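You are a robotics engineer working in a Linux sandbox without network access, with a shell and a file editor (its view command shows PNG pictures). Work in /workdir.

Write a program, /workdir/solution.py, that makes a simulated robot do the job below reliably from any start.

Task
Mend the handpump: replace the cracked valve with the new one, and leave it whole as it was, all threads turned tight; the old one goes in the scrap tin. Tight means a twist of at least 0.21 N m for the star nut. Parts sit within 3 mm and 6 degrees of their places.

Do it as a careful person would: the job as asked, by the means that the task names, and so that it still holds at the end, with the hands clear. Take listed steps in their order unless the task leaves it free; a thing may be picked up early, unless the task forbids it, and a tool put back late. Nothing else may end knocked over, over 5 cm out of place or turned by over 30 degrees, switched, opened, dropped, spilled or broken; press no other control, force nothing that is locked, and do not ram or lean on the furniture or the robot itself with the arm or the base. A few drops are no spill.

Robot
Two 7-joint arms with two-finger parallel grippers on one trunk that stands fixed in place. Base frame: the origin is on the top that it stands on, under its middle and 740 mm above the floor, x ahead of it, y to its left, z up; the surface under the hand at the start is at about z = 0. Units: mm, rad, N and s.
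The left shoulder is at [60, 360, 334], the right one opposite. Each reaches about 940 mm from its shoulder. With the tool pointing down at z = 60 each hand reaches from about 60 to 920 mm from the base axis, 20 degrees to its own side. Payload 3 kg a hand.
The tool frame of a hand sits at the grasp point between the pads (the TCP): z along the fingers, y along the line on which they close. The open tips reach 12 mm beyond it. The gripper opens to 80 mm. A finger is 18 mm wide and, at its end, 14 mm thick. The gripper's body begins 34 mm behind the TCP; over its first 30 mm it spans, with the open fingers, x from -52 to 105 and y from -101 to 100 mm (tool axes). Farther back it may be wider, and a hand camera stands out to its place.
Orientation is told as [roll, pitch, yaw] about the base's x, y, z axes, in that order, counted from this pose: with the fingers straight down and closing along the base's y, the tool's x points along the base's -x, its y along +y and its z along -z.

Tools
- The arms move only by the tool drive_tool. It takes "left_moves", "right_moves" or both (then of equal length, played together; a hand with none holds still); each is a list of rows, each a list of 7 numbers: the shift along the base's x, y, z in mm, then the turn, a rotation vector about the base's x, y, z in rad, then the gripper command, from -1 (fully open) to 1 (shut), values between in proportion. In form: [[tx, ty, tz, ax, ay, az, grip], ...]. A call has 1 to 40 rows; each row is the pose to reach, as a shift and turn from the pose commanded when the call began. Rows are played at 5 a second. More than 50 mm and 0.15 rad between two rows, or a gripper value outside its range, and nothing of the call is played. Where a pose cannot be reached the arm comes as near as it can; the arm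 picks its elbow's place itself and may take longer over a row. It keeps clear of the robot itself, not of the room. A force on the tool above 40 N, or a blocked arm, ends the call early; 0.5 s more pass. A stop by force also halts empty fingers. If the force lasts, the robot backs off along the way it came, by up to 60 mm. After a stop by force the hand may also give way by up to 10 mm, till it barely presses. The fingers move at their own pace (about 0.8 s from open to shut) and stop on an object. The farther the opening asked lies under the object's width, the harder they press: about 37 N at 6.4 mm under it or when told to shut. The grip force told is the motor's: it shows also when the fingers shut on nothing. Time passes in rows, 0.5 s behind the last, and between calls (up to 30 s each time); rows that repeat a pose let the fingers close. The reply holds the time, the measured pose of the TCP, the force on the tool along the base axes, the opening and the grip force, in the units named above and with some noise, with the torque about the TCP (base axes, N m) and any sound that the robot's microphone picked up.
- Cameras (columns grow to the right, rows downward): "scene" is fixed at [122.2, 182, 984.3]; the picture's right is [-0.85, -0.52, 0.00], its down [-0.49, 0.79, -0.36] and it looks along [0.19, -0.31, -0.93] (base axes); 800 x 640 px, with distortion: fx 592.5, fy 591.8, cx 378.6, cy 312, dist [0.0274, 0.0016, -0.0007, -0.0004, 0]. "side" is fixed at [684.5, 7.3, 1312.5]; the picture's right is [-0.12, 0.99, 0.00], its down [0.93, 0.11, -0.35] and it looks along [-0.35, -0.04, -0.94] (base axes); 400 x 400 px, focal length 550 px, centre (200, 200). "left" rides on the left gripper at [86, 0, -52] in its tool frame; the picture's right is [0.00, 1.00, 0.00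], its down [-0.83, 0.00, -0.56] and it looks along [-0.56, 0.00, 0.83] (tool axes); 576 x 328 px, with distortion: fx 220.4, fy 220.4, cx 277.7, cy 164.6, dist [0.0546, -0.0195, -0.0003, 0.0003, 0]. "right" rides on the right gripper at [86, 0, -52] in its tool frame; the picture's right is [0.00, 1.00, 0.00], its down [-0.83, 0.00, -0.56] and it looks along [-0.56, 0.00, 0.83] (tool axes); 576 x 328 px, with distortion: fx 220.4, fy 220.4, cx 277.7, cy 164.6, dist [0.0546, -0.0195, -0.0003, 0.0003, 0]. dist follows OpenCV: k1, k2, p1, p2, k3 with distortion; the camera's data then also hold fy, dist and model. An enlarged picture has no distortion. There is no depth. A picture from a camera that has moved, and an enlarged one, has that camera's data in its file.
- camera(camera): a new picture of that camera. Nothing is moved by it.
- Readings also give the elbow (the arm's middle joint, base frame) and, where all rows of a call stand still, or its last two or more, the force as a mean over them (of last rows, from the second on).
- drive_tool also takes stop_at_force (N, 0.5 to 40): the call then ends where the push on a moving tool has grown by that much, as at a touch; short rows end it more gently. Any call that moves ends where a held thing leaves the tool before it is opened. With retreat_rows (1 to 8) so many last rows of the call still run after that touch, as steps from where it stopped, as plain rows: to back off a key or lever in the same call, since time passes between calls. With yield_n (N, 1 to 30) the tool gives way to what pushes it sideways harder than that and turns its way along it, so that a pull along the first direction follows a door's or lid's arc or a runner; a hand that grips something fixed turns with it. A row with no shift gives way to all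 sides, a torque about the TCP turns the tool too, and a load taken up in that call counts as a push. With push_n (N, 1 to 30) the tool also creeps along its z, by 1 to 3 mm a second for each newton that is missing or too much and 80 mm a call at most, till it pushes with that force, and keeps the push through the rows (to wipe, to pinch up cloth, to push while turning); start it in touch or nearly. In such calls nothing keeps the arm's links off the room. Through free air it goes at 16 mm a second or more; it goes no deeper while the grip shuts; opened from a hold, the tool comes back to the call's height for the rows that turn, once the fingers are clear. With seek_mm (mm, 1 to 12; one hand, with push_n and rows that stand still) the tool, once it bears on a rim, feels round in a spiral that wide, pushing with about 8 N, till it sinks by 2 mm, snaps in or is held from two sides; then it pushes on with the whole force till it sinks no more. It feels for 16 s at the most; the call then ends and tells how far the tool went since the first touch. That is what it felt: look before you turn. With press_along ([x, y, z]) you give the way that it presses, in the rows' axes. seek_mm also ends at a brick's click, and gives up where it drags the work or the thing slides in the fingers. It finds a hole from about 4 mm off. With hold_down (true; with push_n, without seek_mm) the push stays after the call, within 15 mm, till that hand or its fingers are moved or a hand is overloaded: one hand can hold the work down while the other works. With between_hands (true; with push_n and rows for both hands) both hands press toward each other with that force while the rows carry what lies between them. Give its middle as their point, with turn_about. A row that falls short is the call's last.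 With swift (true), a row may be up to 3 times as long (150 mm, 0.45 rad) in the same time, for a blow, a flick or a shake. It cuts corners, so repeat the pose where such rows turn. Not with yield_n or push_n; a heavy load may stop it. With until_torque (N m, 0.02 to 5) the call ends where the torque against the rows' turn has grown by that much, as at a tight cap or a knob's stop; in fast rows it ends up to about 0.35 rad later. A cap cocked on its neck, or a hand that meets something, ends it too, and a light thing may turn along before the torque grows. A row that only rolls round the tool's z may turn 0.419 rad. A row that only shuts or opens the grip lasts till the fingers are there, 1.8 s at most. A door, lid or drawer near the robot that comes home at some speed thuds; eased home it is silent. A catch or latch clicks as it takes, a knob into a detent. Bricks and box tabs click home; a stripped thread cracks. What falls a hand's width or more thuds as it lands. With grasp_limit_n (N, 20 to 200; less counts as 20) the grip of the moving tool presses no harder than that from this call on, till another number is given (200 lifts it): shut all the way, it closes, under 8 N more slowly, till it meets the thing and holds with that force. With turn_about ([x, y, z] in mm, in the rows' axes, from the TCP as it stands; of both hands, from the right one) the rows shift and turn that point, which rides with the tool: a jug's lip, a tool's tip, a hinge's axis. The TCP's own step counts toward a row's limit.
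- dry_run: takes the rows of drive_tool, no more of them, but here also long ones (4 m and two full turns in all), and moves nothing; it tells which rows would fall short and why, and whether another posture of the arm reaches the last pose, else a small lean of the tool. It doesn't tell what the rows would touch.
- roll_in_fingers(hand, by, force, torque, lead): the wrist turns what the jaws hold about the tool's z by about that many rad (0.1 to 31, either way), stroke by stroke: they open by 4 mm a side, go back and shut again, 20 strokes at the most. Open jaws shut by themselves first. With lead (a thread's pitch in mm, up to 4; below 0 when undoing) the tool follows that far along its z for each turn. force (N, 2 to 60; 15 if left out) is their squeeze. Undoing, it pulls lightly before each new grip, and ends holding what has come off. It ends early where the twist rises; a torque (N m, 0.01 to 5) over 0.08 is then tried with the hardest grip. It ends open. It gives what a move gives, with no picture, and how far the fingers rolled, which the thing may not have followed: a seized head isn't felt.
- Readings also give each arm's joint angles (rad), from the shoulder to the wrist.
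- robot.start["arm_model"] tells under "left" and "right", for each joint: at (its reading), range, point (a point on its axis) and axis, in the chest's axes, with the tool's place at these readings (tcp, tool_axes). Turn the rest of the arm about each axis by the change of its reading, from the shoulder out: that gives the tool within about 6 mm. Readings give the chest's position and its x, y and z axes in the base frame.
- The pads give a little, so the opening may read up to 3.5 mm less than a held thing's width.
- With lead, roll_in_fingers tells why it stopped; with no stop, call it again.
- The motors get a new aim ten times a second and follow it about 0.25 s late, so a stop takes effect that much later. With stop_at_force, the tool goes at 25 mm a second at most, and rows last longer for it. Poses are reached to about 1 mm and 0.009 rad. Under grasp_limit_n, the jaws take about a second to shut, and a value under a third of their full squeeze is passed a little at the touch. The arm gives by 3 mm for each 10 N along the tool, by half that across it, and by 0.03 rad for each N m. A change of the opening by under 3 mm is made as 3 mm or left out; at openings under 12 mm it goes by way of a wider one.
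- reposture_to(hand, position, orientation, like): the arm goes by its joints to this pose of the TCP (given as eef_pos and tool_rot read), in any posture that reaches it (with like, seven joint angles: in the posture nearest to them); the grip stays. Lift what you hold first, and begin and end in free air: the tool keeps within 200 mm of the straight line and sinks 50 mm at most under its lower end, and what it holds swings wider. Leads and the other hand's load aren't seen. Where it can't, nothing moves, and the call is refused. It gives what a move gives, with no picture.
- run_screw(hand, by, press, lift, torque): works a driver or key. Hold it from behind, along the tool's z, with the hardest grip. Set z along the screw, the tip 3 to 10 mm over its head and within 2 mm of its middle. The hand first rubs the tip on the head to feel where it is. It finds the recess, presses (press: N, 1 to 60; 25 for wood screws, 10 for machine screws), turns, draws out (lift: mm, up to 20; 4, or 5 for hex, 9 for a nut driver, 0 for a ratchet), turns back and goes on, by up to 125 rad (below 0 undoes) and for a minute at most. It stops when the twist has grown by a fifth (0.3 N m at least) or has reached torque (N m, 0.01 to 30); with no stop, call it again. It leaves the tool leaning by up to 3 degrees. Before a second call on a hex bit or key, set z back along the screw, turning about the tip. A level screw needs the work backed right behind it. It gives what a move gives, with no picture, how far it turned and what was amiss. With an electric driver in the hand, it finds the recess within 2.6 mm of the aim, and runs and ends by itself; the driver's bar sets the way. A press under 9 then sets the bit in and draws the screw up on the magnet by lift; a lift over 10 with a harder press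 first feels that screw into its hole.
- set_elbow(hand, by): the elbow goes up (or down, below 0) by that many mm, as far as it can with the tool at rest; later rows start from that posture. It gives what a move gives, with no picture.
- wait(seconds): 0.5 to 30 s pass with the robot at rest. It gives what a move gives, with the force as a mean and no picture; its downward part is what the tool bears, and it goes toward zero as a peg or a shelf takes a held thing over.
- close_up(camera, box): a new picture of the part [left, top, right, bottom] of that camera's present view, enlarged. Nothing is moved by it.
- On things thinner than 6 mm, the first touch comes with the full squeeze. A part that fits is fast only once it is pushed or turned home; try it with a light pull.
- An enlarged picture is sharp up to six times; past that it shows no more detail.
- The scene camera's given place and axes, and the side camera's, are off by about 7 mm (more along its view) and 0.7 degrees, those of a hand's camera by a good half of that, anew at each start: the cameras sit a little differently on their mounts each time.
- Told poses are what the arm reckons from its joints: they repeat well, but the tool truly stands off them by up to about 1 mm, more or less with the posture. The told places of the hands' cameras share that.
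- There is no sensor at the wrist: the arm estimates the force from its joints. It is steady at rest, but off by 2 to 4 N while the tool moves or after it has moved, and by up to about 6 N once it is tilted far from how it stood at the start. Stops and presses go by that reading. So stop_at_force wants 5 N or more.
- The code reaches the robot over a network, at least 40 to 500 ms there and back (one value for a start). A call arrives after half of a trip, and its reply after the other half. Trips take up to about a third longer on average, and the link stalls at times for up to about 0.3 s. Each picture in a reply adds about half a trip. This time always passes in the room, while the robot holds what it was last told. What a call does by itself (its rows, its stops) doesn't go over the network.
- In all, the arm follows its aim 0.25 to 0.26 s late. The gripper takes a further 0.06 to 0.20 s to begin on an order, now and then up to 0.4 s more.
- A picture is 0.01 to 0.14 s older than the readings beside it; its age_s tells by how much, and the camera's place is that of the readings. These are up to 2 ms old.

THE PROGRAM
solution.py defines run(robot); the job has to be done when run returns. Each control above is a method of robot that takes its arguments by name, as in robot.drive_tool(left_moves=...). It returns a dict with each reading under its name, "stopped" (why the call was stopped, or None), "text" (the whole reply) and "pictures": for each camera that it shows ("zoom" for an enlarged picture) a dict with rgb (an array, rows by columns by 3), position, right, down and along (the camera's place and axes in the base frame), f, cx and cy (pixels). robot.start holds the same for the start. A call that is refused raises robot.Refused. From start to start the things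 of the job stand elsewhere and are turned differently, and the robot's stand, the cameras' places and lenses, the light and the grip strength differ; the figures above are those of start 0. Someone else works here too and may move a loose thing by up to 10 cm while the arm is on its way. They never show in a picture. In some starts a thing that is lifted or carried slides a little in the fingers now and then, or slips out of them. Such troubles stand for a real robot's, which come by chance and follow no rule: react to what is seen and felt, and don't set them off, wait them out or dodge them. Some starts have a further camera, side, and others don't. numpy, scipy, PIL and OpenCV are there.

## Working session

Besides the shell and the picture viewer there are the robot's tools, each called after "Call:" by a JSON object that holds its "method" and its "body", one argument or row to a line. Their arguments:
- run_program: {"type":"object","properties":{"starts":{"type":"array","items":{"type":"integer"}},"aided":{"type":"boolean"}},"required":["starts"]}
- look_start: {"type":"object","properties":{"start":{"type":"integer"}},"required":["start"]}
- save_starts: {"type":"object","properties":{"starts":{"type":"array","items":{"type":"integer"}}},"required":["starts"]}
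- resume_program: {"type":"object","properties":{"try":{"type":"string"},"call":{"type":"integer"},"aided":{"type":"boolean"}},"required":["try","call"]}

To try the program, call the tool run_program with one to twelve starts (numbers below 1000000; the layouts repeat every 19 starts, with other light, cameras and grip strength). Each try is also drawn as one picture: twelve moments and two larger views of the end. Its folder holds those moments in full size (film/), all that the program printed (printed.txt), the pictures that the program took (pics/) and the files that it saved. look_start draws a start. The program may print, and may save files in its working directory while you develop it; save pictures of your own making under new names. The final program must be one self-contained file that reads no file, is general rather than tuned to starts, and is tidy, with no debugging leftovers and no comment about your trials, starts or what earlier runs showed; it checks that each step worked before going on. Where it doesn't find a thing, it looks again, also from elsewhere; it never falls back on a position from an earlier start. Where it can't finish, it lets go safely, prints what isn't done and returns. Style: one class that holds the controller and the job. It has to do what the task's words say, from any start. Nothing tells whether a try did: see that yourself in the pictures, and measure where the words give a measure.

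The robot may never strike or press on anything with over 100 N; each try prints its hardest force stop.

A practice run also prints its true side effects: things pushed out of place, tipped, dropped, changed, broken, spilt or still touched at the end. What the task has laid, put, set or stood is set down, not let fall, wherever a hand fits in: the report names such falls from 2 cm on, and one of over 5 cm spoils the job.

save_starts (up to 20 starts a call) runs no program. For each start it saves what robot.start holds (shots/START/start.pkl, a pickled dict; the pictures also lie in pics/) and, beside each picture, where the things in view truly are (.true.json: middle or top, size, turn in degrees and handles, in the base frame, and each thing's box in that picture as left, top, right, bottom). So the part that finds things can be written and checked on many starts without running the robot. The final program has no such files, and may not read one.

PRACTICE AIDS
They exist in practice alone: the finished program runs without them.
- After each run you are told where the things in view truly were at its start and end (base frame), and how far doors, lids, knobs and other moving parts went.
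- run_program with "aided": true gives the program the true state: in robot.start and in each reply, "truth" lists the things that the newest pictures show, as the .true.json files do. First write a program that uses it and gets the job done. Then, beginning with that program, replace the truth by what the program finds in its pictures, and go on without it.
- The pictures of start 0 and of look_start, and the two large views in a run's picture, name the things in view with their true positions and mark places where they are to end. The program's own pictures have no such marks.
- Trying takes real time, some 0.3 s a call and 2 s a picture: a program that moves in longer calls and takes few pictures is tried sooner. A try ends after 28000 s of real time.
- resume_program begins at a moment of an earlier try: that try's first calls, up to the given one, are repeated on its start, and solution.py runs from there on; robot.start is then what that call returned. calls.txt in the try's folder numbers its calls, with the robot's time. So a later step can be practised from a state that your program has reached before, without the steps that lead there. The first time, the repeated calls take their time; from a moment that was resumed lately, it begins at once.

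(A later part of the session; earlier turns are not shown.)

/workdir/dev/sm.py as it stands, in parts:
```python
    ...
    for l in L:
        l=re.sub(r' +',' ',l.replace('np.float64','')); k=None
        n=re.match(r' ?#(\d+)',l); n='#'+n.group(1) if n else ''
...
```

Call:
{"method": "run_program", "body": {
  "starts": [4010,4011,4013,4016,4017,4018,4021,4022,4023,4024,4025,4026]
}}

```text
start 4010: the program ran to its end; ended at 1144 s after 484 calls; force stops 0; side effects: none; picture: runs/038_start4010/film.png
truly, at the start (base frame, mm): new valve middle [275.0, 189.0, 11.0], turned 95.0 degrees; pump barrel middle [259.0, 50.0, 122.0], turned -90.0 degrees; star nut middle [278.0, 122.0, 72.0], turned -90.0 degrees; star nut middle [278.0, -22.0, 72.0], turned -90.0 degrees; cracked valve middle [278.0, 50.0, 61.0], turned -90.0 degrees; pump scrap top [251.0, -158.0, 4.0], turned -4.0 degrees; leaflet middle [542.0, -11.0, 133.0], turned -85.0 degrees; twine spool middle [598.0, 590.0, 36.0], turned -90.0 degrees
truly, at the end (base frame, mm): new valve middle [278.0, 49.0, 61.0], turned -91.0 degrees; pump barrel middle [259.0, 50.0, 122.0], turned -90.0 degrees; star nut middle [278.0, 122.0, 72.0], turned -96.0 degrees; star nut middle [278.0, -22.0, 72.0], turned -119.0 degrees; cracked valve middle [250.0, -157.0, 15.0], turned -90.0 degrees; pump scrap top [251.0, -158.0, 4.0], turned -4.0 degrees; clay pot middle [578.0, -510.0, 43.0], turned -90.0 degrees

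start 4011: the program ran to its end; ended at 1058 s after 462 calls; force stops 0; side effects: none; picture: runs/038_start4011/film.png
truly, at the start (base frame, mm): new valve middle [43.0, 208.0, 11.0], turned -123.0 degrees; pump barrel middle [258.0, 50.0, 122.0], turned -90.0 degrees; star nut middle [278.0, 122.0, 72.0], turned -90.0 degrees; star nut middle [278.0, -22.0, 72.0], turned -90.0 degrees; pump scrap top [250.0, -149.0, 4.0], turned 158.0 degrees; leaflet middle [527.0, 95.0, 133.0], turned -100.0 degrees; twine spool middle [598.0, 590.0, 36.0], turned -90.0 degrees; scrap tin middle [250.0, -149.0, 15.0], turned 158.0 degrees
truly, at the end (base frame, mm): new valve middle [279.0, 50.0, 61.0], turned -91.0 degrees; pump barrel middle [259.0, 51.0, 122.0], turned -90.0 degrees; star nut middle [278.0, 122.0, 72.0], turned -88.0 degrees; star nut middle [278.0, -22.0, 72.0], turned -71.0 degrees; cracked valve middle [250.0, -148.0, 15.0], turned -105.0 degrees; pump scrap top [250.0, -149.0, 4.0], turned 158.0 degrees; clay pot middle [578.0, -510.0, 43.0], turned -90.0 degrees; twine spool middle [598.0, 590.0, 36.0], turned -90.0 degrees

start 4013: the program ran to its end; ended at 1293 s after 494 calls; force stops 1, the hardest at 40 N; side effects: none; picture: runs/038_start4013/film.png
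truly, at the start (base frame, mm): new valve middle [152.0, 251.0, 11.0], turned 152.0 degrees; pump barrel middle [358.0, 50.0, 122.0], turned -90.0 degrees; star nut middle [378.0, 122.0, 72.0], turned -90.0 degrees; star nut middle [378.0, -22.0, 72.0], turned -90.0 degrees; cracked valve middle [378.0, 50.0, 61.0], turned -90.0 degrees; pump scrap top [348.0, -165.0, 4.0], turned -68.0 degrees; leaflet middle [617.0, 188.0, 133.0], turned -101.0 degrees; twine spool middle [698.0, 590.0, 36.0], turned -90.0 degrees; scrap tin middle [348.0, -165.0, 15.0], turned -68.0 degrees
truly, at the end (base frame, mm): new valve middle [378.0, 51.0, 61.0], turned -90.0 degrees; pump barrel middle [359.0, 51.0, 122.0], turned -90.0 degrees; star nut middle [378.0, 122.0, 72.0], turned -73.0 degrees; star nut middle [378.0, -22.0, 72.0], turned -70.0 degrees; cracked valve middle [345.0, -165.0, 15.0], turned -90.0 degrees; pump scrap top [348.0, -165.0, 4.0], turned -68.0 degrees; clay pot middle [678.0, -510.0, 43.0], turned -90.0 degrees; twine spool middle [698.0, 590.0, 36.0], turned -90.0 degrees; leaflet middle [617.0, 188.0, 133.0], turned -101.0 degrees

start 4016: the program ran to its end; ended at 1101 s after 469 calls; force stops 0; side effects: none; picture: runs/038_start4016/film.png
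truly, at the start (base frame, mm): new valve middle [387.0, 225.0, 11.0], turned 63.0 degrees; pump barrel middle [358.0, -50.0, 122.0], turned -90.0 degrees; star nut middle [378.0, 22.0, 72.0], turned -90.0 degrees; star nut middle [378.0, -122.0, 72.0], turned -90.0 degrees; pump scrap top [276.0, -214.0, 4.0], turned 167.0 degrees; leaflet middle [603.0, -82.0, 133.0], turned -85.0 degrees; twine spool middle [698.0, 490.0, 36.0], turned -90.0 degrees; scrap tin middle [276.0, -214.0, 15.0], turned 167.0 degrees
truly, at the end (base frame, mm): new valve middle [379.0, -50.0, 61.0], turned -89.0 degrees; pump barrel middle [359.0, -50.0, 122.0], turned -90.0 degrees; star nut middle [378.0, 22.0, 72.0], turned -109.0 degrees; star nut middle [378.0, -122.0, 72.0], turned -89.0 degrees; cracked valve middle [276.0, -213.0, 15.0], turned -90.0 degrees; pump scrap top [276.0, -214.0, 4.0], turned 167.0 degrees; clay pot middle [678.0, -610.0, 43.0], turned -90.0 degrees; twine spool middle [698.0, 490.0, 36.0], turned -90.0 degrees

start 4017: the program ran to its end; ended at 1090 s after 471 calls; force stops 1, the hardest at 40 N; side effects: none; picture: runs/038_start4017/film.png
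truly, at the start (base frame, mm): new valve middle [247.0, 265.0, 11.0], turned 166.0 degrees; pump barrel middle [309.0, 100.0, 122.0], turned -90.0 degrees; star nut middle [328.0, 172.0, 72.0], turned -90.0 degrees; star nut middle [328.0, 28.0, 72.0], turned -90.0 degrees; pump scrap top [302.0, -85.0, 4.0], turned -75.0 degrees; twine spool middle [648.0, 640.0, 36.0], turned -90.0 degrees; leaflet middle [576.0, 148.0, 133.0], turned -95.0 degrees; scrap tin middle [302.0, -85.0, 15.0], turned -75.0 degrees
truly, at the end (base frame, mm): new valve middle [329.0, 99.0, 61.0], turned -91.0 degrees; pump barrel middle [309.0, 100.0, 122.0], turned -90.0 degrees; star nut middle [328.0, 172.0, 72.0], turned -88.0 degrees; star nut middle [328.0, 28.0, 72.0], turned -85.0 degrees; cracked valve middle [302.0, -84.0, 15.0], turned -90.0 degrees; pump scrap top [302.0, -85.0, 4.0], turned -75.0 degrees; clay pot middle [628.0, -460.0, 43.0], turned -90.0 degrees; twine spool middle [648.0, 640.0, 36.0], turned -90.0 degrees

start 4018: the program ran to its end; ended at 1146 s after 451 calls; force stops 0; side effects: none; picture: runs/038_start4018/film.png
truly, at the start (base frame, mm): new valve middle [336.0, 233.0, 11.0], turned 161.0 degrees; pump barrel middle [358.0, 0.0, 122.0], turned -90.0 degrees; star nut middle [378.0, 72.0, 72.0], turned -90.0 degrees; star nut middle [378.0, -72.0, 72.0], turned -90.0 degrees; cracked valve middle [378.0, 0.0, 61.0], turned -90.0 degrees; pump scrap top [316.0, -182.0, 4.0], turned -99.0 degrees; leaflet middle [587.0, 10.0, 133.0], turned -96.0 degrees; twine spool middle [698.0, 540.0, 36.0], turned -90.0 degrees; scrap tin middle [316.0, -182.0, 15.0], turned -99.0 degrees; clay pot middle [678.0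, -560.0, 43.0], turned -90.0 degrees
truly, at the end (base frame, mm): new valve middle [379.0, 0.0, 61.0], turned -91.0 degrees; pump barrel middle [359.0, 0.0, 122.0], turned -89.0 degrees; star nut middle [378.0, 72.0, 72.0], turned -83.0 degrees; star nut middle [378.0, -72.0, 72.0], turned -79.0 degrees; cracked valve middle [316.0, -181.0, 15.0], turned -91.0 degrees; pump scrap top [316.0, -182.0, 4.0], turned -99.0 degrees; clay pot middle [678.0, -560.0, 43.0], turned -90.0 degrees; twine spool middle [698.0, 540.0, 36.0], turned -90.0 degrees

start 4021: the program ran to its end; ended at 1037 s after 459 calls; force stops 0; side effects: none; picture: runs/038_start4021/film.png
truly, at the start (base frame, mm): new valve middle [382.0, -82.0, 11.0], turned -156.0 degrees; pump barrel middle [359.0, 50.0, 122.0], turned -90.0 degrees; star nut middle [378.0, 122.0, 72.0], turned -90.0 degrees; star nut middle [378.0, -22.0, 72.0], turned -90.0 degrees; cracked valve middle [378.0, 50.0, 61.0], turned -90.0 degrees; pump scrap top [244.0, -157.0, 4.0], turned -89.0 degrees; leaflet middle [591.0, -35.0, 133.0], turned -77.0 degrees; clay pot middle [678.0, -510.0, 43.0], turned -90.0 degrees
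truly, at the end (base frame, mm): new valve middle [378.0, 50.0, 61.0], turned -89.0 degrees; pump barrel middle [359.0, 50.0, 122.0], turned -90.0 degrees; star nut middle [378.0, 122.0, 72.0], turned -104.0 degrees; star nut middle [378.0, -22.0, 72.0], turned -112.0 degrees; cracked valve middle [244.0, -154.0, 15.0], turned -90.0 degrees; pump scrap top [244.0, -157.0, 4.0], turned -89.0 degrees; clay pot middle [678.0, -510.0, 43.0], turned -90.0 degrees

start 4022: the program ran to its end; ended at 1066 s after 463 calls; force stops 0; side effects: none; picture: runs/038_start4022/film.png
truly, at the start (base frame, mm): new valve middle [357.0, 215.0, 11.0], turned 57.0 degrees; pump barrel middle [358.0, 50.0, 122.0], turned -90.0 degrees; star nut middle [378.0, 122.0, 72.0], turned -90.0 degrees; star nut middle [378.0, -22.0, 72.0], turned -90.0 degrees; cracked valve middle [378.0, 50.0, 61.0], turned -90.0 degrees; pump scrap top [203.0, -228.0, 4.0], turned -128.0 degrees; leaflet middle [599.0, -59.0, 133.0], turned -93.0 degrees
truly, at the end (base frame, mm): new valve middle [378.0, 50.0, 61.0], turned -90.0 degrees; pump barrel middle [358.0, 50.0, 122.0], turned -90.0 degrees; star nut middle [378.0, 122.0, 72.0], turned -116.0 degrees; star nut middle [378.0, -22.0, 72.0], turned -80.0 degrees; cracked valve middle [203.0, -228.0, 15.0], turned -120.0 degrees; pump scrap top [203.0, -228.0, 4.0], turned -128.0 degrees; clay pot middle [678.0, -510.0, 43.0], turned -90.0 degrees; twine spool middle [698.0, 590.0, 36.0], turned -90.0 degrees

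start 4023: the program ran to its end; ended at 1038 s after 459 calls; force stops 0; side effects: none; picture: runs/038_start4023/film.png
truly, at the start (base frame, mm): new valve middle [335.0, -74.0, 11.0], turned -180.0 degrees; pump barrel middle [309.0, 50.0, 122.0], turned -90.0 degrees; star nut middle [328.0, 122.0, 72.0], turned -90.0 degrees; star nut middle [328.0, -22.0, 72.0], turned -90.0 degrees; pump scrap top [214.0, -232.0, 4.0], turned -51.0 degrees; leaflet middle [524.0, 173.0, 133.0], turned -83.0 degrees; clay pot middle [628.0, -510.0, 43.0], turned -90.0 degrees
truly, at the end (base frame, mm): new valve middle [328.0, 50.0, 61.0], turned -88.0 degrees; pump barrel middle [309.0, 50.0, 122.0], turned -90.0 degrees; star nut middle [328.0, 122.0, 72.0], turned -68.0 degrees; star nut middle [328.0, -22.0, 72.0], turned -110.0 degrees; cracked valve middle [214.0, -233.0, 15.0], turned -105.0 degrees; pump scrap top [214.0, -232.0, 4.0], turned -51.0 degrees; clay pot middle [628.0, -510.0, 43.0], turned -90.0 degrees; leaflet middle [524.0, 173.0, 133.0], turned -83.0 degrees

start 4024: the program ran to its end; ended at 1238 s after 502 calls; force stops 0; side effects: none; picture: runs/038_start4024/film.png
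truly, at the start (base frame, mm): new valve middle [404.0, 198.0, 11.0], turned 162.0 degrees; pump barrel middle [358.0, 50.0, 122.0], turned -90.0 degrees; star nut middle [378.0, 122.0, 72.0], turned -90.0 degrees; star nut middle [378.0, -22.0, 72.0], turned -90.0 degrees; cracked valve middle [378.0, 50.0, 61.0], turned -90.0 degrees; pump scrap top [433.0, -264.0, 4.0], turned -127.0 degrees; leaflet middle [654.0, 19.0, 133.0], turned -84.0 degrees; scrap tin middle [433.0, -264.0, 15.0], turned -127.0 degrees; clay pot middle [678.0, -510.0, 43.0], turned -90.0 degrees
truly, at the end (base frame, mm): new valve middle [378.0, 51.0, 61.0], turned -89.0 degrees; pump barrel middle [359.0, 49.0, 122.0], turned -90.0 degrees; star nut middle [378.0, 122.0, 72.0], turned -106.0 degrees; star nut middle [378.0, -22.0, 72.0], turned -114.0 degrees; cracked valve middle [434.0, -265.0, 15.0], turned -90.0 degrees; pump scrap top [433.0, -264.0, 4.0], turned -127.0 degrees; clay pot middle [678.0, -510.0, 43.0], turned -90.0 degrees; scrap tin middle [433.0, -264.0, 15.0], turned -127.0 degrees; twine spool middle [698.0, 590.0, 36.0], turned -90.0 degrees

start 4025: the program ran to its end; ended at 1143 s after 489 calls; force stops 0; side effects: none; picture: runs/038_start4025/film.png
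truly, at the start (base frame, mm): new valve middle [359.0, 177.0, 11.0], turned 53.0 degrees; pump barrel middle [308.0, 0.0, 122.0], turned -90.0 degrees; star nut middle [328.0, 72.0, 72.0], turned -90.0 degrees; star nut middle [328.0, -72.0, 72.0], turned -90.0 degrees; cracked valve middle [328.0, 0.0, 61.0], turned -90.0 degrees; pump scrap top [341.0, -154.0, 4.0], turned -6.0 degrees; leaflet middle [551.0, 101.0, 133.0], turned -84.0 degrees; scrap tin middle [341.0, -154.0, 15.0], turned -6.0 degrees
truly, at the end (base frame, mm): new valve middle [328.0, 0.0, 61.0], turned -92.0 degrees; pump barrel middle [309.0, 0.0, 122.0], turned -90.0 degrees; star nut middle [328.0, 72.0, 72.0], turned 13.0 degrees; star nut middle [328.0, -72.0, 72.0], turned -69.0 degrees; cracked valve middle [340.0, -156.0, 15.0], turned -95.0 degrees; pump scrap top [341.0, -154.0, 4.0], turned -6.0 degrees; clay pot middle [628.0, -560.0, 43.0], turned -90.0 degrees

start 4026: the program ran to its end; ended at 1016 s after 446 calls; force stops 0; side effects: none; picture: runs/038_start4026/film.png
truly, at the start (base frame, mm): new valve middle [423.0, 207.0, 11.0], turned 43.0 degrees; pump barrel middle [308.0, 100.0, 122.0], turned -90.0 degrees; star nut middle [328.0, 172.0, 72.0], turned -90.0 degrees; star nut middle [328.0, 28.0, 72.0], turned -90.0 degrees; cracked valve middle [328.0, 100.0, 61.0], turned -90.0 degrees; pump scrap top [246.0, -62.0, 4.0], turned -89.0 degrees; leaflet middle [601.0, 177.0, 133.0], turned -95.0 degrees; twine spool middle [648.0, 640.0, 36.0], turned -90.0 degrees; scrap tin middle [246.0, -62.0, 15.0], turned -89.0 degrees; clay pot middle [628.0, -460.0, 43.0], turned -90.0 degrees
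truly, at the end (base frame, mm): new valve middle [327.0, 100.0, 61.0], turned -91.0 degrees; pump barrel middle [309.0, 101.0, 122.0], turned -90.0 degrees; star nut middle [328.0, 172.0, 72.0], turned -77.0 degrees; star nut middle [328.0, 28.0, 72.0], turned -90.0 degrees; cracked valve middle [246.0, -60.0, 15.0], turned -90.0 degrees; pump scrap top [246.0, -62.0, 4.0], turned -89.0 degrees; clay pot middle [628.0, -460.0, 43.0], turned -90.0 degrees; twine spool middle [648.0, 640.0, 36.0], turned -90.0 degrees; leaflet middle [601.0, 177.0, 133.0], turned -95.0 degrees
```

```bash
cd /workdir/dev; python sm.py 038 2>&1 | cut -c1-260; for r in 4013 4017; do echo == $r; grep -n -B4 -A4 "passed its limit" ../runs/038_start$r/printed.txt | sed 's/np.float64//g' | cut -c1-250; done
```

```text
== 038_start4010 dry 11 done 13 84 t1144 end | #18 t9 exact new valve 1 [651.1, 161.6, 115.8] h-1.7 s138.8 share 0.10 ; #320 high 4.7 ; #321 feel high 0.1 [-0.5 0.3] ; tw(15) -0.01 0.70 0.71 ; tw(14) 0.20 0.35 0.55
== 038_start4011 dry 0 done 13 62 t1058 end | tw(16) 0.11 0.33 0.86 ; tw(16) 0.18 0.32 0.49
== 038_start4013 dry 4 done 13 94 t1293 end | #29 t52 exact new valve 1 [437.4, -654.6, 34.7] h15.9 s91.0 share 0.15 ; #189 t539 left stop: stopped in row 6 (left hand): the force on the tool passed its limit at 40 | F [0.5, 2.3, 2.4] | [] ; tw(16) 0.30 0.40 0
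== 038_start4016 dry 0 done 13 69 t1100 end | Trouble: no hand could take the new valve where it lay. ; #238 t569 exact new valve 2 [403.5, 270.0, 0.0] h150.1 s0.0 share 0.80 ; tw(15) 0.17 0.47 0.68 ; #389 high 5.0 ; #390 feel high -0.0 [-0.4 0. ] ; tw(15) 0.1
== 038_start4017 dry 0 done 13 71 t1090 end | #253 t560 right stop: stopped in row 7 (right hand): the held thing left the tool; the commanded | F [0.3, -0.3, -0.1] | [] ; Trouble: the barrel has left the fingers. ; #261 t569 exact barrel 1 [468.1, -218.5, -0.
== 038_start4018 dry 0 done 13 51 t1145 end | #249 t601 confirm barrel False [211.1, 80.3, 0.0] h0.4 s0.0 ; #254 t602 exact barrel 2 [243.7, 146.8, 0.0] h-3.0 s0.0 share 0.79 ; tw(14) 0.19 0.40 0.66 ; tw(14) 0.18 0.54 0.36
== 038_start4021 dry 0 done 13 59 t1037 end | #279 high 5.3 ; #280 feel high 0.3 [-0.5 0.7] ; tw(15) 0.02 0.67 0.38 ; tw(19) 0.28 0.51 0.36
== 038_start4022 dry 30 done 13 63 t1066 end | tw(10) -0.02 0.26 0.56 ; tw(16) 0.33 0.45 0.63
== 038_start4023 dry 0 done 13 59 t1038 end | tw(15) 0.18 0.54 0.39 ; #366 high 5.0 ; #367 feel high -0.0 [-0.9 0.7] ; tw(19) -0.18 0.52 0.37
== 038_start4024 dry 0 done 13 02 t1238 end | #231 t572 right stop: stopped in row 6 (right hand): the held thing left the tool; the commanded | F [-0.6, -2.7, -0.3] | [] ; Trouble: the new valve has left the fingers. ; #239 t581 exact new valve 2 [399.5, 170.
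== 038_start4025 dry 0 done 13 89 t1143 end | #209 t508 left stop: stopped in row 10 (left hand): the held thing left the tool; the commanded | F [0.1, -0.6, -2.3] | [] ; Trouble: the old valve has left the fingers. ; #217 t517 exact old valve 2 [327.5, 1.9, 5
== 038_start4026 dry 0 done 13 46 t1016 end | tw(15) 0.18 0.37 0.49 ; tw(15) 0.04 0.49 0.74
== 4013
57-#136 t347 travel left [379. 124. 121.] [-113.   25.    0.] via []
58-fast fast fast fast fast fast fast fast fast fast fast fast fast FREE Done: undoing the left nut.
59-#184 t528 travel left [430. 262.  41.] [-90.  25.   0.] via [[379.0, 142.0, 111.0], [389.0, 166.0, 111.0]]
60-#186 t532 load left nut [429.7, 260.1, 24.3] h0.9 s0.0 moved [ 0.1 -0.   0.8] [0.95, 0.92, 0.95, 0.76] 
61:   #189 t539 left stop: stopped in row 6 (left hand): the force on the tool passed its limit at 40  | F [0.5, 2.3, 2.4] | []
62-#189 t539 touch_down high 0.4 [0.5, 2.3, 2.4]
63-#194 t547 confirm left nut True [431.1, 259.0, 0.0] h0.0 s0.0 [0.89, 0.89, 0.91, 0.9, 0.44] 
64-Done: laying the left nut aside.
65-   cpu 3.6
== 4017
127-#373 t855 load left nut [329.5, 172.4, 97.7] h28.5 s0.1 moved [ 0.1 -0.   0. ] [0.88, 0.69, 0.88, 0.87] 
128-   #376 t861 left stop: stopped in row 7 (left hand): touch; the c | F [0.4, -0.6, 0.4] | []
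129-#376 t861 touch_down high -0.2 [0.4, -0.6, 0.4]
130-fast Done: starting the left nut.
131:0.04 0.04 | -0.02 0.10 | 0.15 0.11 | 0.07 0.10 | -0.02 -0.05 | 0.08 0.06 | 0.05 0.11 | -0.06 -0.06 |    #421 t1020 left stop: stopped in row 1 (left hand): the force on the tool passed its limit at 40  | F [0.8, -1.8, -0.4] | []
132--0.02 -0.00 | 0.12 0.14 | 0.04 0.11 | 0.14 0.00 | 0.20 0.15 | 0.20 0.14 | 0.18 0.14 | 0.15 -0.05 | 0.45 0.10 | 0.14 0.10 | 0.59 0.17 | 0.77 -0.04 | Done: tightening the left nut.
133-#470 t1087 travel left [440. 500. 345.] [-60.   0.   0.] via [[370.0, 267.0, 339.0]]
134-#471 t1090 end
135-
```

```bash
cd /workdir; ls; ls dev | head -100; wc -l dev/core.py solution.py
```

```text
__pycache__
dev
pics
runs
shots
solution.py
start0
summ.py
a1.txt
a2.txt
c1.py
c2.py
c3.py
cal.py
core.py
core_019.py
core_021.py
core_023.py
core_025.py
core_029.py
core_031.py
core_037.py
core_038.py
core_038pre.py
core_new.py
data.py
dims.json
dl.py
ds.py
e1.py
e2.py
e3.py
e4.py
e5.py
e6.py
fake.py
geo.py
hinge.pkl
lg.sh
lib.py
meas.py
mk.sh
mont.py
mounts.pkl
pr.sh
rec.pkl
rec.py
recm.py
rs.py
s_base.py
s_catch.py
s_drop.py
s_probe.py
s_reach.py
s_small.py
s_survey.py
s_x.py
seg.sh
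show.py
sm.py
t1.py
t10.py
t11.py
t12.py
t13.py
t14.py
t15.py
t16.py
t17.py
t18.py
t19.py
t2.py
t20.py
t21.py
t22.py
t23.py
t24.py
t25.py
t26.py
t27.py
t28.py
t29.py
t3.py
t30.py
t31.py
t32.py
t33.py
t34.py
t35.py
t36.py
t37.py
t38.py
t39.py
t4.py
t40.py
t41.py
t42.py
t5.py
t6.py
t7.py
t8.py
t9.py
tail.py
tidy.py
v1.py
v2.py
v3.py
valves.png
  1616 dev/core.py
  1776 solution.py
  3392 total
```

```bash
cd /workdir; sed -n 1,420p dev/core.py
```

```text
"""Mends the handpump: nuts and barrel off, valves swapped, barrel and nuts back on.

Each thing is a set of convex solids. The hand cameras find it by its colours and then by its
edges, and the same solids keep the hands clear of it. A thing's place is a 4 x 4 frame with its
origin in the middle of its foot. A hand's pose is [x, y, z, yaw, tilt, roll]: yaw and roll give the
line on which the jaws close, and a positive tilt about it leans the wrist toward the hand's camera.
"""
import contextlib
import heapq
import itertools

import cv2
import numpy as np
from scipy.optimize import differential_evolution
from scipy.spatial import ConvexHull
from scipy.spatial.transform import Rotation

rad = np.radians
SIDE = {"right": -1, "left": 1}
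DOWN = np.diag([-1.0, 1.0, -1.0])
UP = np.eye(6)[2]
PAD = np.array([0.0, 0.0, 5.5])     # the point of the pads that is put on a part's axis
CAMERA = np.array([[0, -0.8269, -0.5624, 86.4], [1, 0, 0, 0], [0, -0.5624, 0.8269, -52], [0, 0, 0, 1]])  # in the tool
IN_REACH = "every row is in reach"
GENTLY = {"step": 5, "stop_at_force": 15}
FAR = 60.0                          # distances are not measured beyond this
HIGH = 345.0                        # a hand at this height is clear of everything on the table
HAND, WRIST = 207.0, 52.0           # the length from the TCP to the wrist, and the radius of the wrist's housings
GREEN, RED, ORANGE, BROWN, GREY, BORE = range(1, 7)     # the colours of solids; 0 is none
WORKSPACE = (330, 0, 70), (400, 580, 90)                # its middle and half its size
LOOKOUTS = (380, 300, 90), (330, 210, 40), (420, 400, 20), (420, 230, 130)  # high poses: ahead, aside, degrees inward
STANDBYS = (440, 500, 60), (480, 460, 30), (500, 400, 45)

STUD_Y = 72.0                       # the pump's measures, in the frame of its base
SEAT_Z, BARREL_Z, NUT_Z = 50.0, 54.0, 64.0
THREAD, PITCH = 7.7, 1.25           # a nut's travel from tight to free, and per turn
TIN_FLOOR = 4.0
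FLAP, HINGE = 19.7, 34              # a valve's cut: its radius, and the degrees to each side that stay whole
NUT_TILT = rad(25)                  # keeps the hand off the barrel
LIGHT, SLACK = 27.0, 39.0           # openings that hold a nut lightly, and that let it go
STROKE = rad(45)
STROKES = int(THREAD / PITCH * 2 * np.pi / STROKE)
ATTEMPTS = 48                       # looks, picks and placings that may go into bringing one part
TIGHT = 0.21                        # N m
TWIST_ERROR = 0.19                  # N m, the most by which a reading is off


# ---------------------------------------------------------------- geometry

def turn(yaw, tilt=0.0, roll=0.0):
    """The rotation by yaw about z, then by roll about the new x, then by tilt about the new -y."""
    (c, ct, cr), (s, st, sr) = np.cos([yaw, tilt, roll]), np.sin([yaw, tilt, roll])
    return np.array([[c, -s * cr, s * sr], [s, c * cr, -c * sr], [0, sr, cr]]) @ [[ct, 0, -st], [0, 1, 0], [st, 0, ct]]


def frame(point, rot=np.eye(3)):
    at = np.eye(4)
    at[:3, :3], at[:3, 3] = rot, point[:3]
    return at


def put(at, points):
    """The points of a frame in the axes that the frame is given in."""
    return np.asarray(points, float) @ at[:3, :3].T + at[:3, 3]


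def nudge(at, step, pivot):
    """The frame shifted by step[:3] and turned about the pivot by step[3:]."""
    rot = cv2.Rodrigues(np.array(step[3:], float))[0]
    return frame(pivot + step[:3] + rot @ (at[:3, 3] - pivot), rot @ at[:3, :3])


def spun(at, angle):
    """The frame turned about its own z."""
    return at @ frame(np.zeros(3), turn(angle))


def wrap(angle):
    return (angle + np.pi) % (2 * np.pi) - np.pi


def heading(at):
    return np.arctan2(at[1, 0], at[0, 0])


def slant(at):
    return np.arccos(np.clip(at[2, 2], -1, 1))


def tool_frame(pose):
    return frame(pose, turn(*pose[3:]) @ DOWN)


def backed(pose, length):
    """The pose drawn back along the fingers."""
    return pose + [*length * turn(*pose[3:])[:, 2], 0, 0, 0]


def pad_pose(point, yaw, tilt, roll=0.0):
    """The pose that has the middle of the pads at the point."""
    return backed(np.array([*point, yaw, tilt, roll]), PAD[2])


def wrist_points(hand, pose):
    """The middles of balls that hold the wrist and the forearm's end, wherever the arm puts its elbow."""
    axis, back = turn(*pose[3:])[:, 2], backed(pose, HAND)[:3]
    forearms = np.array([turn(swing) @ ([60, 360 * SIDE[hand], 600] - back) for swing in (-0.5, 0, 0.5)])
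    forearms, across = (ways / np.linalg.norm(ways, axis=1)[:, None] for ways in (forearms, np.cross(forearms, axis)))
    wrists = back + 88 * np.cross(axis, across)
    return np.vstack([wrists + side * across + length * forearms for side in (-75, 0, 75) for length in (0, 120)])


def high_pose(hand, ahead, aside, yaw):
    return np.array([ahead, aside * SIDE[hand], HIGH, -SIDE[hand] * rad(yaw), 0, 0])


def trace(poses, step, swing):
    """Poses along the straight legs between the given ones, without the first."""
    path = []
    for a, b in zip(poses, poses[1:]):
        n = int(max(np.linalg.norm(b[:3] - a[:3]) / step, (np.hypot(*(b - a)[3:5]) + abs(b[5] - a[5])) / swing)) + 1
        path += [a + (b - a) * k / n for k in range(1, n + 1)]
    return path


def detours(start, goal):
    """Ways between two poses, short and low ones first: straight, over the top, or round by the table's middle."""
    top, ways = max(start[2], goal[2]), [[goal]]
    for z in [(start[2] + goal[2]) / 2 - 1, top] + [z for z in (90, 130, 180, 240, 300, 360) if z > top + 20]:
        a, b = start + UP * (z - start[2]), goal + UP * (z - goal[2])
        vias = [np.array([x, *via[1:]]) for x in (270, 360) for via in ((a + b) / 2, (a + 5 * b) / 6, a)]
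        if z < top:
            ways += [[via, goal] for via in vias]
        else:
            ways += [[a + (b - a) * share, goal] for share in (0.2, 0.4, 0.6, 0.8)]
            ways += [[a, b, goal]] + [[a, via, b, goal] for via in vias]
    lengths = [np.linalg.norm(np.diff([start, *way], axis=0)[:, :3] * [1, 1, 1.5], axis=1).sum() for way in ways]
    return [ways[k] for k in np.argsort(lengths, kind="stable")]


def ranked(items):
    """Tuples by their first member, the greatest first."""
    return sorted(items, key=lambda item: -item[0])


def cheapest(options, extra):
    """Gives (cost, ...) options by rising cost, adding an extra cost that is worked out only when it matters."""
    waiting = []
    for rank, (cost, *rest) in enumerate(sorted(options, key=lambda option: option[0]) + [(np.inf,)]):
        while waiting and waiting[0][0] <= cost:
            total, _, option = heapq.heappop(waiting)
            yield total, *option
        if cost == np.inf:
            return
        cost += extra(*rest)
        if cost < np.inf:
            heapq.heappush(waiting, (cost, rank, rest))


# ---------------------------------------------------------------- shapes

def ring(radius, z, x=0.0, y=0.0, n=24):
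    a = np.arange(n) * 2 * np.pi / n
    return np.stack([x + radius * np.cos(a), y + radius * np.sin(a), np.full(n, float(z))], 1)


def hoop(radius, x, z, lean):
    """A ring round a pipe that leans by so many degrees toward x."""
    return ring(radius, 0, n=12) @ turn(0, -rad(lean)).T + [x, 0, z]


def lens(wide, tip, z):
    """The outline of a flange: wide in the middle, with a tip round each stud."""
    return np.vstack([ring(wide, z), ring(tip, z, y=STUD_Y), ring(tip, z, y=-STUD_Y)])


def box(low, high):
    return np.array(list(itertools.product(*zip(low, high))), float)


def solid(colour, *points):
    """The convex solid round the points."""
    points = np.vstack(points)
    hull = ConvexHull(points)
    return {"colour": colour, "points": points[hull.vertices], "low": points.min(0), "high": points.max(0),
            "planes": np.unique(hull.equations.round(4), axis=0)}


def depth_outside(piece, points):
    return (points @ piece["planes"][:, :3].T + piece["planes"][:, 3]).max(1)


def shape(solids, marks=(), grips=(), tips=()):
    """marks: closed curves that show as edges; grips: (height on the axis, width); tips: slants at which it tips."""
    points = np.vstack([piece["points"] for piece in solids])
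    return {"solids": solids, "marks": list(marks), "grips": grips, "tips": tips, "points": points,
            "middle": (points.min(0) + points.max(0)) / 2, "size": np.ptp(points, axis=0).max() / 2}


def skin(model, step):
    """Points on the surface, about a step apart."""
    found = []
    for piece in model["solids"]:
        grid = np.array(list(itertools.product(*[np.linspace(a, b, int((b - a) / step) + 2)
                                                 for a, b in zip(piece["low"], piece["high"])])))
        found += [piece["points"], grid[np.abs(depth_outside(piece, grid) + step / 2) < step / 2 + 0.1]]
    found = np.vstack(found)
    return found[np.unique((found / 5).round(), axis=0, return_index=True)[1]]


def joined(members):
    """One shape from (shape, shift) pairs."""
    return shape([solid(p["colour"], p["points"] + shift) for model, shift in members for p in model["solids"]],
                 [mark + shift for model, shift in members for mark in model["marks"]])


def valve(disc, knob):
    return shape([solid(disc, ring(32, 0, n=36), ring(32, 3.2, n=36)),
                  solid(knob, ring(9.9, 3.2), ring(10.5, 19.5), ring(9.7, 21))],
                 [ring(9.7, 21)], [(14.5, 22), (17.5, 22), (1.6, 64)], (1.25, 2.8))


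def fingers(gap):
    """The shape of the fingers in the tool, as the hand's camera sees them."""
    half = gap / 2
    pad = np.array([[9, half + y, z] for y, z in ((-0.3, -5.6), (9.3, -5.6), (9.3, 9.4), (-0.3, 9.4))])
    tip = box((-9, half - 0.3, -5.6), (9, half + 14.2, 9.4))
    stem = np.vstack([box((-10, half + 7, -7), (10, half + 17, -6.5)), box((-12, half + 8, -45), (12, half + 32, -26))])
    return shape([solid(0, p * [1, s, 1]) for p in (tip, stem) for s in (1, -1)], [pad, pad * [1, -1, 1]])


NUT = shape([solid(RED, ring(15.4, 3.8), ring(15.4, 14.7), ring(14.6, 16)), solid(RED, ring(8.5, 0), ring(8.5, 4.5))],
            [ring(14.6, 16), ring(4.3, 16), ring(4.3, 0)], [(12, 31), (3.5, 31)], (0.9, 1.87))
BARREL = shape([solid(GREEN, lens(42.8, 16.7, 0), lens(43.4, 17.3, 1.6), lens(43.4, 17.3, 7), lens(42, 16, 10)),
                solid(GREEN, ring(28, 5, n=36), ring(28.3, 135, n=36)),
                solid(GREEN, hoop(10.8, -20, 92, 90), hoop(10.8, -57, 92, 90)),
                solid(GREEN, hoop(10.8, -57, 92, 90), hoop(10.8, -67, 86.7, 45), hoop(10.8, -75.3, 66, 0)),
                solid(GREEN, box((20, -9, 101), (45, 9, 135))),
                solid(BORE, ring(28.3, 135, n=36), ring(28.3, 135.1, n=36)),
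                solid(BORE, ring(22.5, 0), ring(22.5, 0.1))],
               [ring(22.5, 135, n=36), ring(4.2, 10, y=STUD_Y), ring(4.2, 10, y=-STUD_Y)],
               [(106, 57), (121, 57), (127, 57), (68, 57), (54, 57), (38, 57)], (0.6,))
BARREL_RESTS = {0: [0], 28: range(0, 360, 60), 60: [-21, 21], 88: [-159, 159],      # tilt: spins, in degrees
                112: [-117, -58, 58, 117], 180: [0]}
BASE = shape([solid(GREEN, box((-74.5, -58.8, 0), (54.5, 58.8, 6.6))), solid(GREEN, ring(30, 3), ring(30, 42)),
              solid(GREEN, lens(43.2, 17, 40.6), lens(43.2, 17, 49.2)),
              solid(ORANGE, hoop(10.8, 25, 24, 90), hoop(10.8, 74, 24, 90)),
              *[solid(0, ring(4, 49, y=y, n=8), ring(3.5, 77, y=y, n=8)) for y in (STUD_Y, -STUD_Y)]],
             [ring(37.1, 52.6, n=36)])
SHEET = box((0, -210, 0), (3, 210, 297)) @ turn(0, -rad(27)).T + [0, 0, 1.4]
SHAPES = {
    "left nut": NUT, "right nut": NUT, "barrel": BARREL, "base": BASE,
    "old valve": valve(BROWN, GREEN), "new valve": valve(ORANGE, ORANGE),
    "pump": joined([(BASE, [0, 0, 0]), (BARREL, [0, 0, BARREL_Z]), *[(NUT, [0, y, NUT_Z]) for y in (STUD_Y, -STUD_Y)]]),
    "tin": shape([solid(GREY, box(low, high)) for low, high in (
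        ((-65, -50, 0), (65, 50, 2)), ((-65, -50, 0), (-62, 50, 30)), ((62, -50, 0), (65, 50, 30)),
        ((-65, -50, 0), (65, -47, 30)), ((-65, 47, 0), (65, 50, 30)))]),
    "leaflet": shape([solid(0, SHEET),
                      solid(0, box((10, -160, 0), (193, 160, 1)), box((105, -160, 200), (110, 160, 201)))]),
    "bench": shape([solid(0, box((405, -900, 0), (500, 900, 1000))),     # the wall, and what stands in its corners
                    *[solid(0, box((240, y - 90, 0), (405, y + 90, 90))) for y in (-580, 580)]]),
    "robot": shape([solid(0, ring(52, 0), ring(52, 1000)), solid(0, box((-65, -30, 80), (85, 30, 135))),
                    *[solid(0, box((-94, y - 95, 0), (132, y + 95, 60))) for y in (-360, 360)],
                    *[solid(0, ring(72, 0, 60, y), ring(72, 420, 60, y)) for y in (-360, 360)]])}
LOOKS = dict(SHAPES, leaflet=shape([solid(GREY, SHEET)]),                   # the shapes as the cameras see them
             tin=shape([solid(GREY, [[0, 0, 0]], *[ring(8, 30, x, y) for x in (-56.5, 56.5) for y in (-41.5, 41.5)])]))
LOOSE = ("barrel", "old valve", "new valve", "left nut", "right nut")
KEYED = ("barrel", "new valve")     # the parts that have one right heading in the pump
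SKINS = {name: skin(SHAPES[name], 11) for name in LOOSE}
PALM = skin(shape([solid(0, box((-21, -102, -60), (21, 102, -34)), box((-32, -102, -100), (32, 102, -70))),
                   solid(0, box((-52, -18, -82), (-28, 18, -46))),
                   solid(0, box((72, -14, -86), (92, 14, -51)), box((92, -14, -86), (107, 14, -66))),
                   solid(0, box((-48, -128, -155), (15, -45, -108))),
                   solid(0, ring(46, -106), ring(54, -260))]), 17)
FINGER = np.vstack([box((-9, 0, -6), (9, 14, 0)), box((-9, 0, 6), (9, 14, 12)),
                    box((-10, 9, -34), (10, 28, -20)), [[0, 0, 12]]])


def finger_points(gap):
    one = FINGER + [0, gap / 2, 0]
    return np.vstack([one, one * [1, -1, 1]])


def jaw_sweep(width):
    """Points that fill the room through which the fingers come in and shut on a part of that width."""
    one = np.array(list(itertools.product((-9, 0, 9), width / 2 + np.linspace(3, 25, 4), np.linspace(-34, 12, 7))))
    return np.vstack([one, one * [1, -1, 1]])


def distance(points, things):
    """The least distance from the points to the (shape, frame) pairs."""
    least = FAR
    for model, at in things:
        local = (points - at[:3, 3]) @ at[:3, :3]
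        low, high = local.min(0) - least, local.max(0) + least
        for piece in model["solids"]:
            if (piece["low"] < high).all() and (piece["high"] > low).all():
                margin = max(least, 0)
                near = local[((local > piece["low"] - margin) & (local < piece["high"] + margin)).all(1)]
                least = min(least, depth_outside(piece, near).min(initial=FAR))
    return least


def middle(model, at):
    return put(at, model["middle"])


def lowest(model, at):
    return (model["points"] @ at[2, :3]).min() + at[2, 3]


def clear_gap(name, width):
    """The opening that lets go of a part."""
    return min(80, width + (23 if name == "barrel" else 12))


def upright_tilt(held):
    """The hand's tilt at which the held part is upright."""
    return np.arctan2(-held[0, 2], -held[2, 2])


def holding_pose(model, held, point, *angles):
    """The hand's pose that sets the held part down on the point."""
    at = tool_frame([0, 0, 0, *angles]) @ held
    foot = at[:2, 3] if slant(at) < 0.4 else middle(model, at)[:2]
    return np.array([*(point - np.array([*foot, lowest(model, at)])), *angles])


def gripped(pose, at, height):
    """A part's frame in the tool once the jaws have centred and squared it."""
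    held = np.linalg.inv(tool_frame(pose)) @ at
    point, axis = put(held, [0, 0, height]), held[:3, 2]
    return nudge(held, np.array([0, -point[1], 0, *np.cross(axis, axis * [1, 0, 1])]), point)


def jaw_lines(at):
    """(yaw, roll) of lines across a part's axis, among them its own y axis and the level one."""
    spins = np.arange(24) * np.pi / 12
    if slant(at) > 0:
        spins = np.append(spins + np.arctan2(-at[2, 1], at[2, 0]) % (np.pi / 12), [0, np.pi])
    lines = np.outer(np.sin(spins), at[:3, 0]) + np.outer(np.cos(spins), at[:3, 1])
    return [(np.arctan2(-x, y) + turns, np.arcsin(z)) for x, y, z in lines if abs(z) < 0.72
            for turns in (-2 * np.pi, 0, 2 * np.pi)]


# ---------------------------------------------------------------- pictures

def read_picture(picture):
    """A picture without its distortion, as Lab colours and as tone (log R/G, log B/G, log G)."""
    f, centre, rgb = picture["f"], np.array([picture["cx"], picture["cy"]]), picture["rgb"]
    if np.any(picture.get("dist", 0)):
        given, plain = (np.array([[f, 0, centre[0]], [0, fy, centre[1]], [0, 0, 1]]) for fy in (picture["fy"], f))
        distortion = np.array(picture["dist"], float)
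        maps = cv2.initUndistortRectifyMap(given, distortion, None, plain, rgb.shape[1::-1], cv2.CV_32FC1)
        rgb = cv2.remap(rgb, *maps, cv2.INTER_LINEAR, borderMode=cv2.BORDER_REPLICATE)
    rgb = rgb.astype(np.float32)
    red, green, blue = np.log(cv2.GaussianBlur(rgb, (0, 0), 0.8) + 4).transpose(2, 0, 1)
    axes = np.array([picture[axis] for axis in ("right", "down", "along")], float).T
    return {"told": frame(picture["position"], axes), "f": f, "centre": centre,
            "tone": np.dstack([red - green, blue - green, green]),
            "lab": cv2.GaussianBlur(cv2.cvtColor(rgb / 255, cv2.COLOR_RGB2Lab), (0, 0), 0.8)}


def project(view, points):
    seen = (points - view["eye"][:3, 3]) @ view["eye"][:3, :3]
    return seen[..., :2] / np.maximum(seen[..., 2:], 8) * view["f"] + view["centre"]


def scale_at(view, point):
    """Pixels per mm."""
    return view["f"] / max(30, (point - view["eye"][:3, 3]) @ view["eye"][:3, 2])


def sample(image, pixels, outside=0):
    pixels = pixels.astype(np.float32)
    return cv2.remap(image, pixels[..., 0], pixels[..., 1], cv2.INTER_LINEAR, borderValue=(outside,) * 3)


def fill(image, pixels, value):
    cv2.fillConvexPoly(image, cv2.convexHull((pixels * 8).astype(np.int32)), value, shift=3)


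def colour_evidence(tone):
    """For each colour from -1 (surely not) to 1; tone is counted from the table's. Black may be the barrel's bore."""
    u, v, light = tone.transpose(2, 0, 1)
    red = (u + 0.6 * v - 0.3) / 0.08
    return np.clip([0 * u, np.maximum((-0.2 - u) / 0.06, np.minimum(0, (-2.2 - light) / 0.3)), red,
                    np.minimum((u - v - 0.38) / 0.1, -red),
                    np.min([(-0.8 - light) / 0.2, (u + 0.02) / 0.05, -red, (v + 0.3) / 0.1], 0),
                    np.minimum((v - u - 0.11) / 0.05, (u + 0.25) / 0.06), np.maximum(0, (-1.5 - light) / 0.3)], -1, 1)


def cover(view, points, size):
    """The pixels that a convex solid covers, also where it reaches behind the camera."""
    mask, depth = np.zeros(size[::-1], np.uint8), (points - view["eye"][:3, 3]) @ view["eye"][:3, 2] - 8
    front, back = depth > 0, depth <= 0
    if front.any():
        share = depth[front, None] / (depth[front, None] - depth[back])
        cuts = points[front, None] + (points[back] - points[front, None]) * share[..., None]
        fill(mask, project(view, np.vstack([points[front], cuts.reshape(-1, 3)])).clip(-4000, 4000), 1)
    return cv2.dilate(mask, np.ones((3, 3))) > 0


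def weigh(view, model, others, point=None):
    """A copy of the view with the evidence for a shape; a smaller one if the shape is known to be near a point.

    Things of the same colour give no evidence for it, and things in front of it little against it.
    """
    extent = 36 if point is None else scale_at(view, point) * model["size"]
    away = np.inf if point is None else np.linalg.norm(point - view["eye"][:3, 3])
    shrink = max(1, extent / 36)
    size = (round(view["tone"].shape[1] / shrink), round(view["tone"].shape[0] / shrink))
    small = dict(view, f=view["f"] / shrink, centre=(view["centre"] + 0.5) / shrink - 0.5)
    evidence = colour_evidence(cv2.resize(view["tone"], size, interpolation=cv2.INTER_AREA))
    for other, at in others:
        for piece in other["solids"]:
            mask = cover(small, put(at, piece["points"]), size)
            if depth_outside(piece, put(np.linalg.inv(at), view["eye"][None, :3, 3]))[0] < away - model["size"] / 2:
                evidence[:, mask] = np.maximum(evidence[:, mask], 0 if other is view["fingers"] else -0.2)
            for colour in [piece["colour"]] if 0 < piece["colour"] < BORE else range(GREEN, BORE):
```

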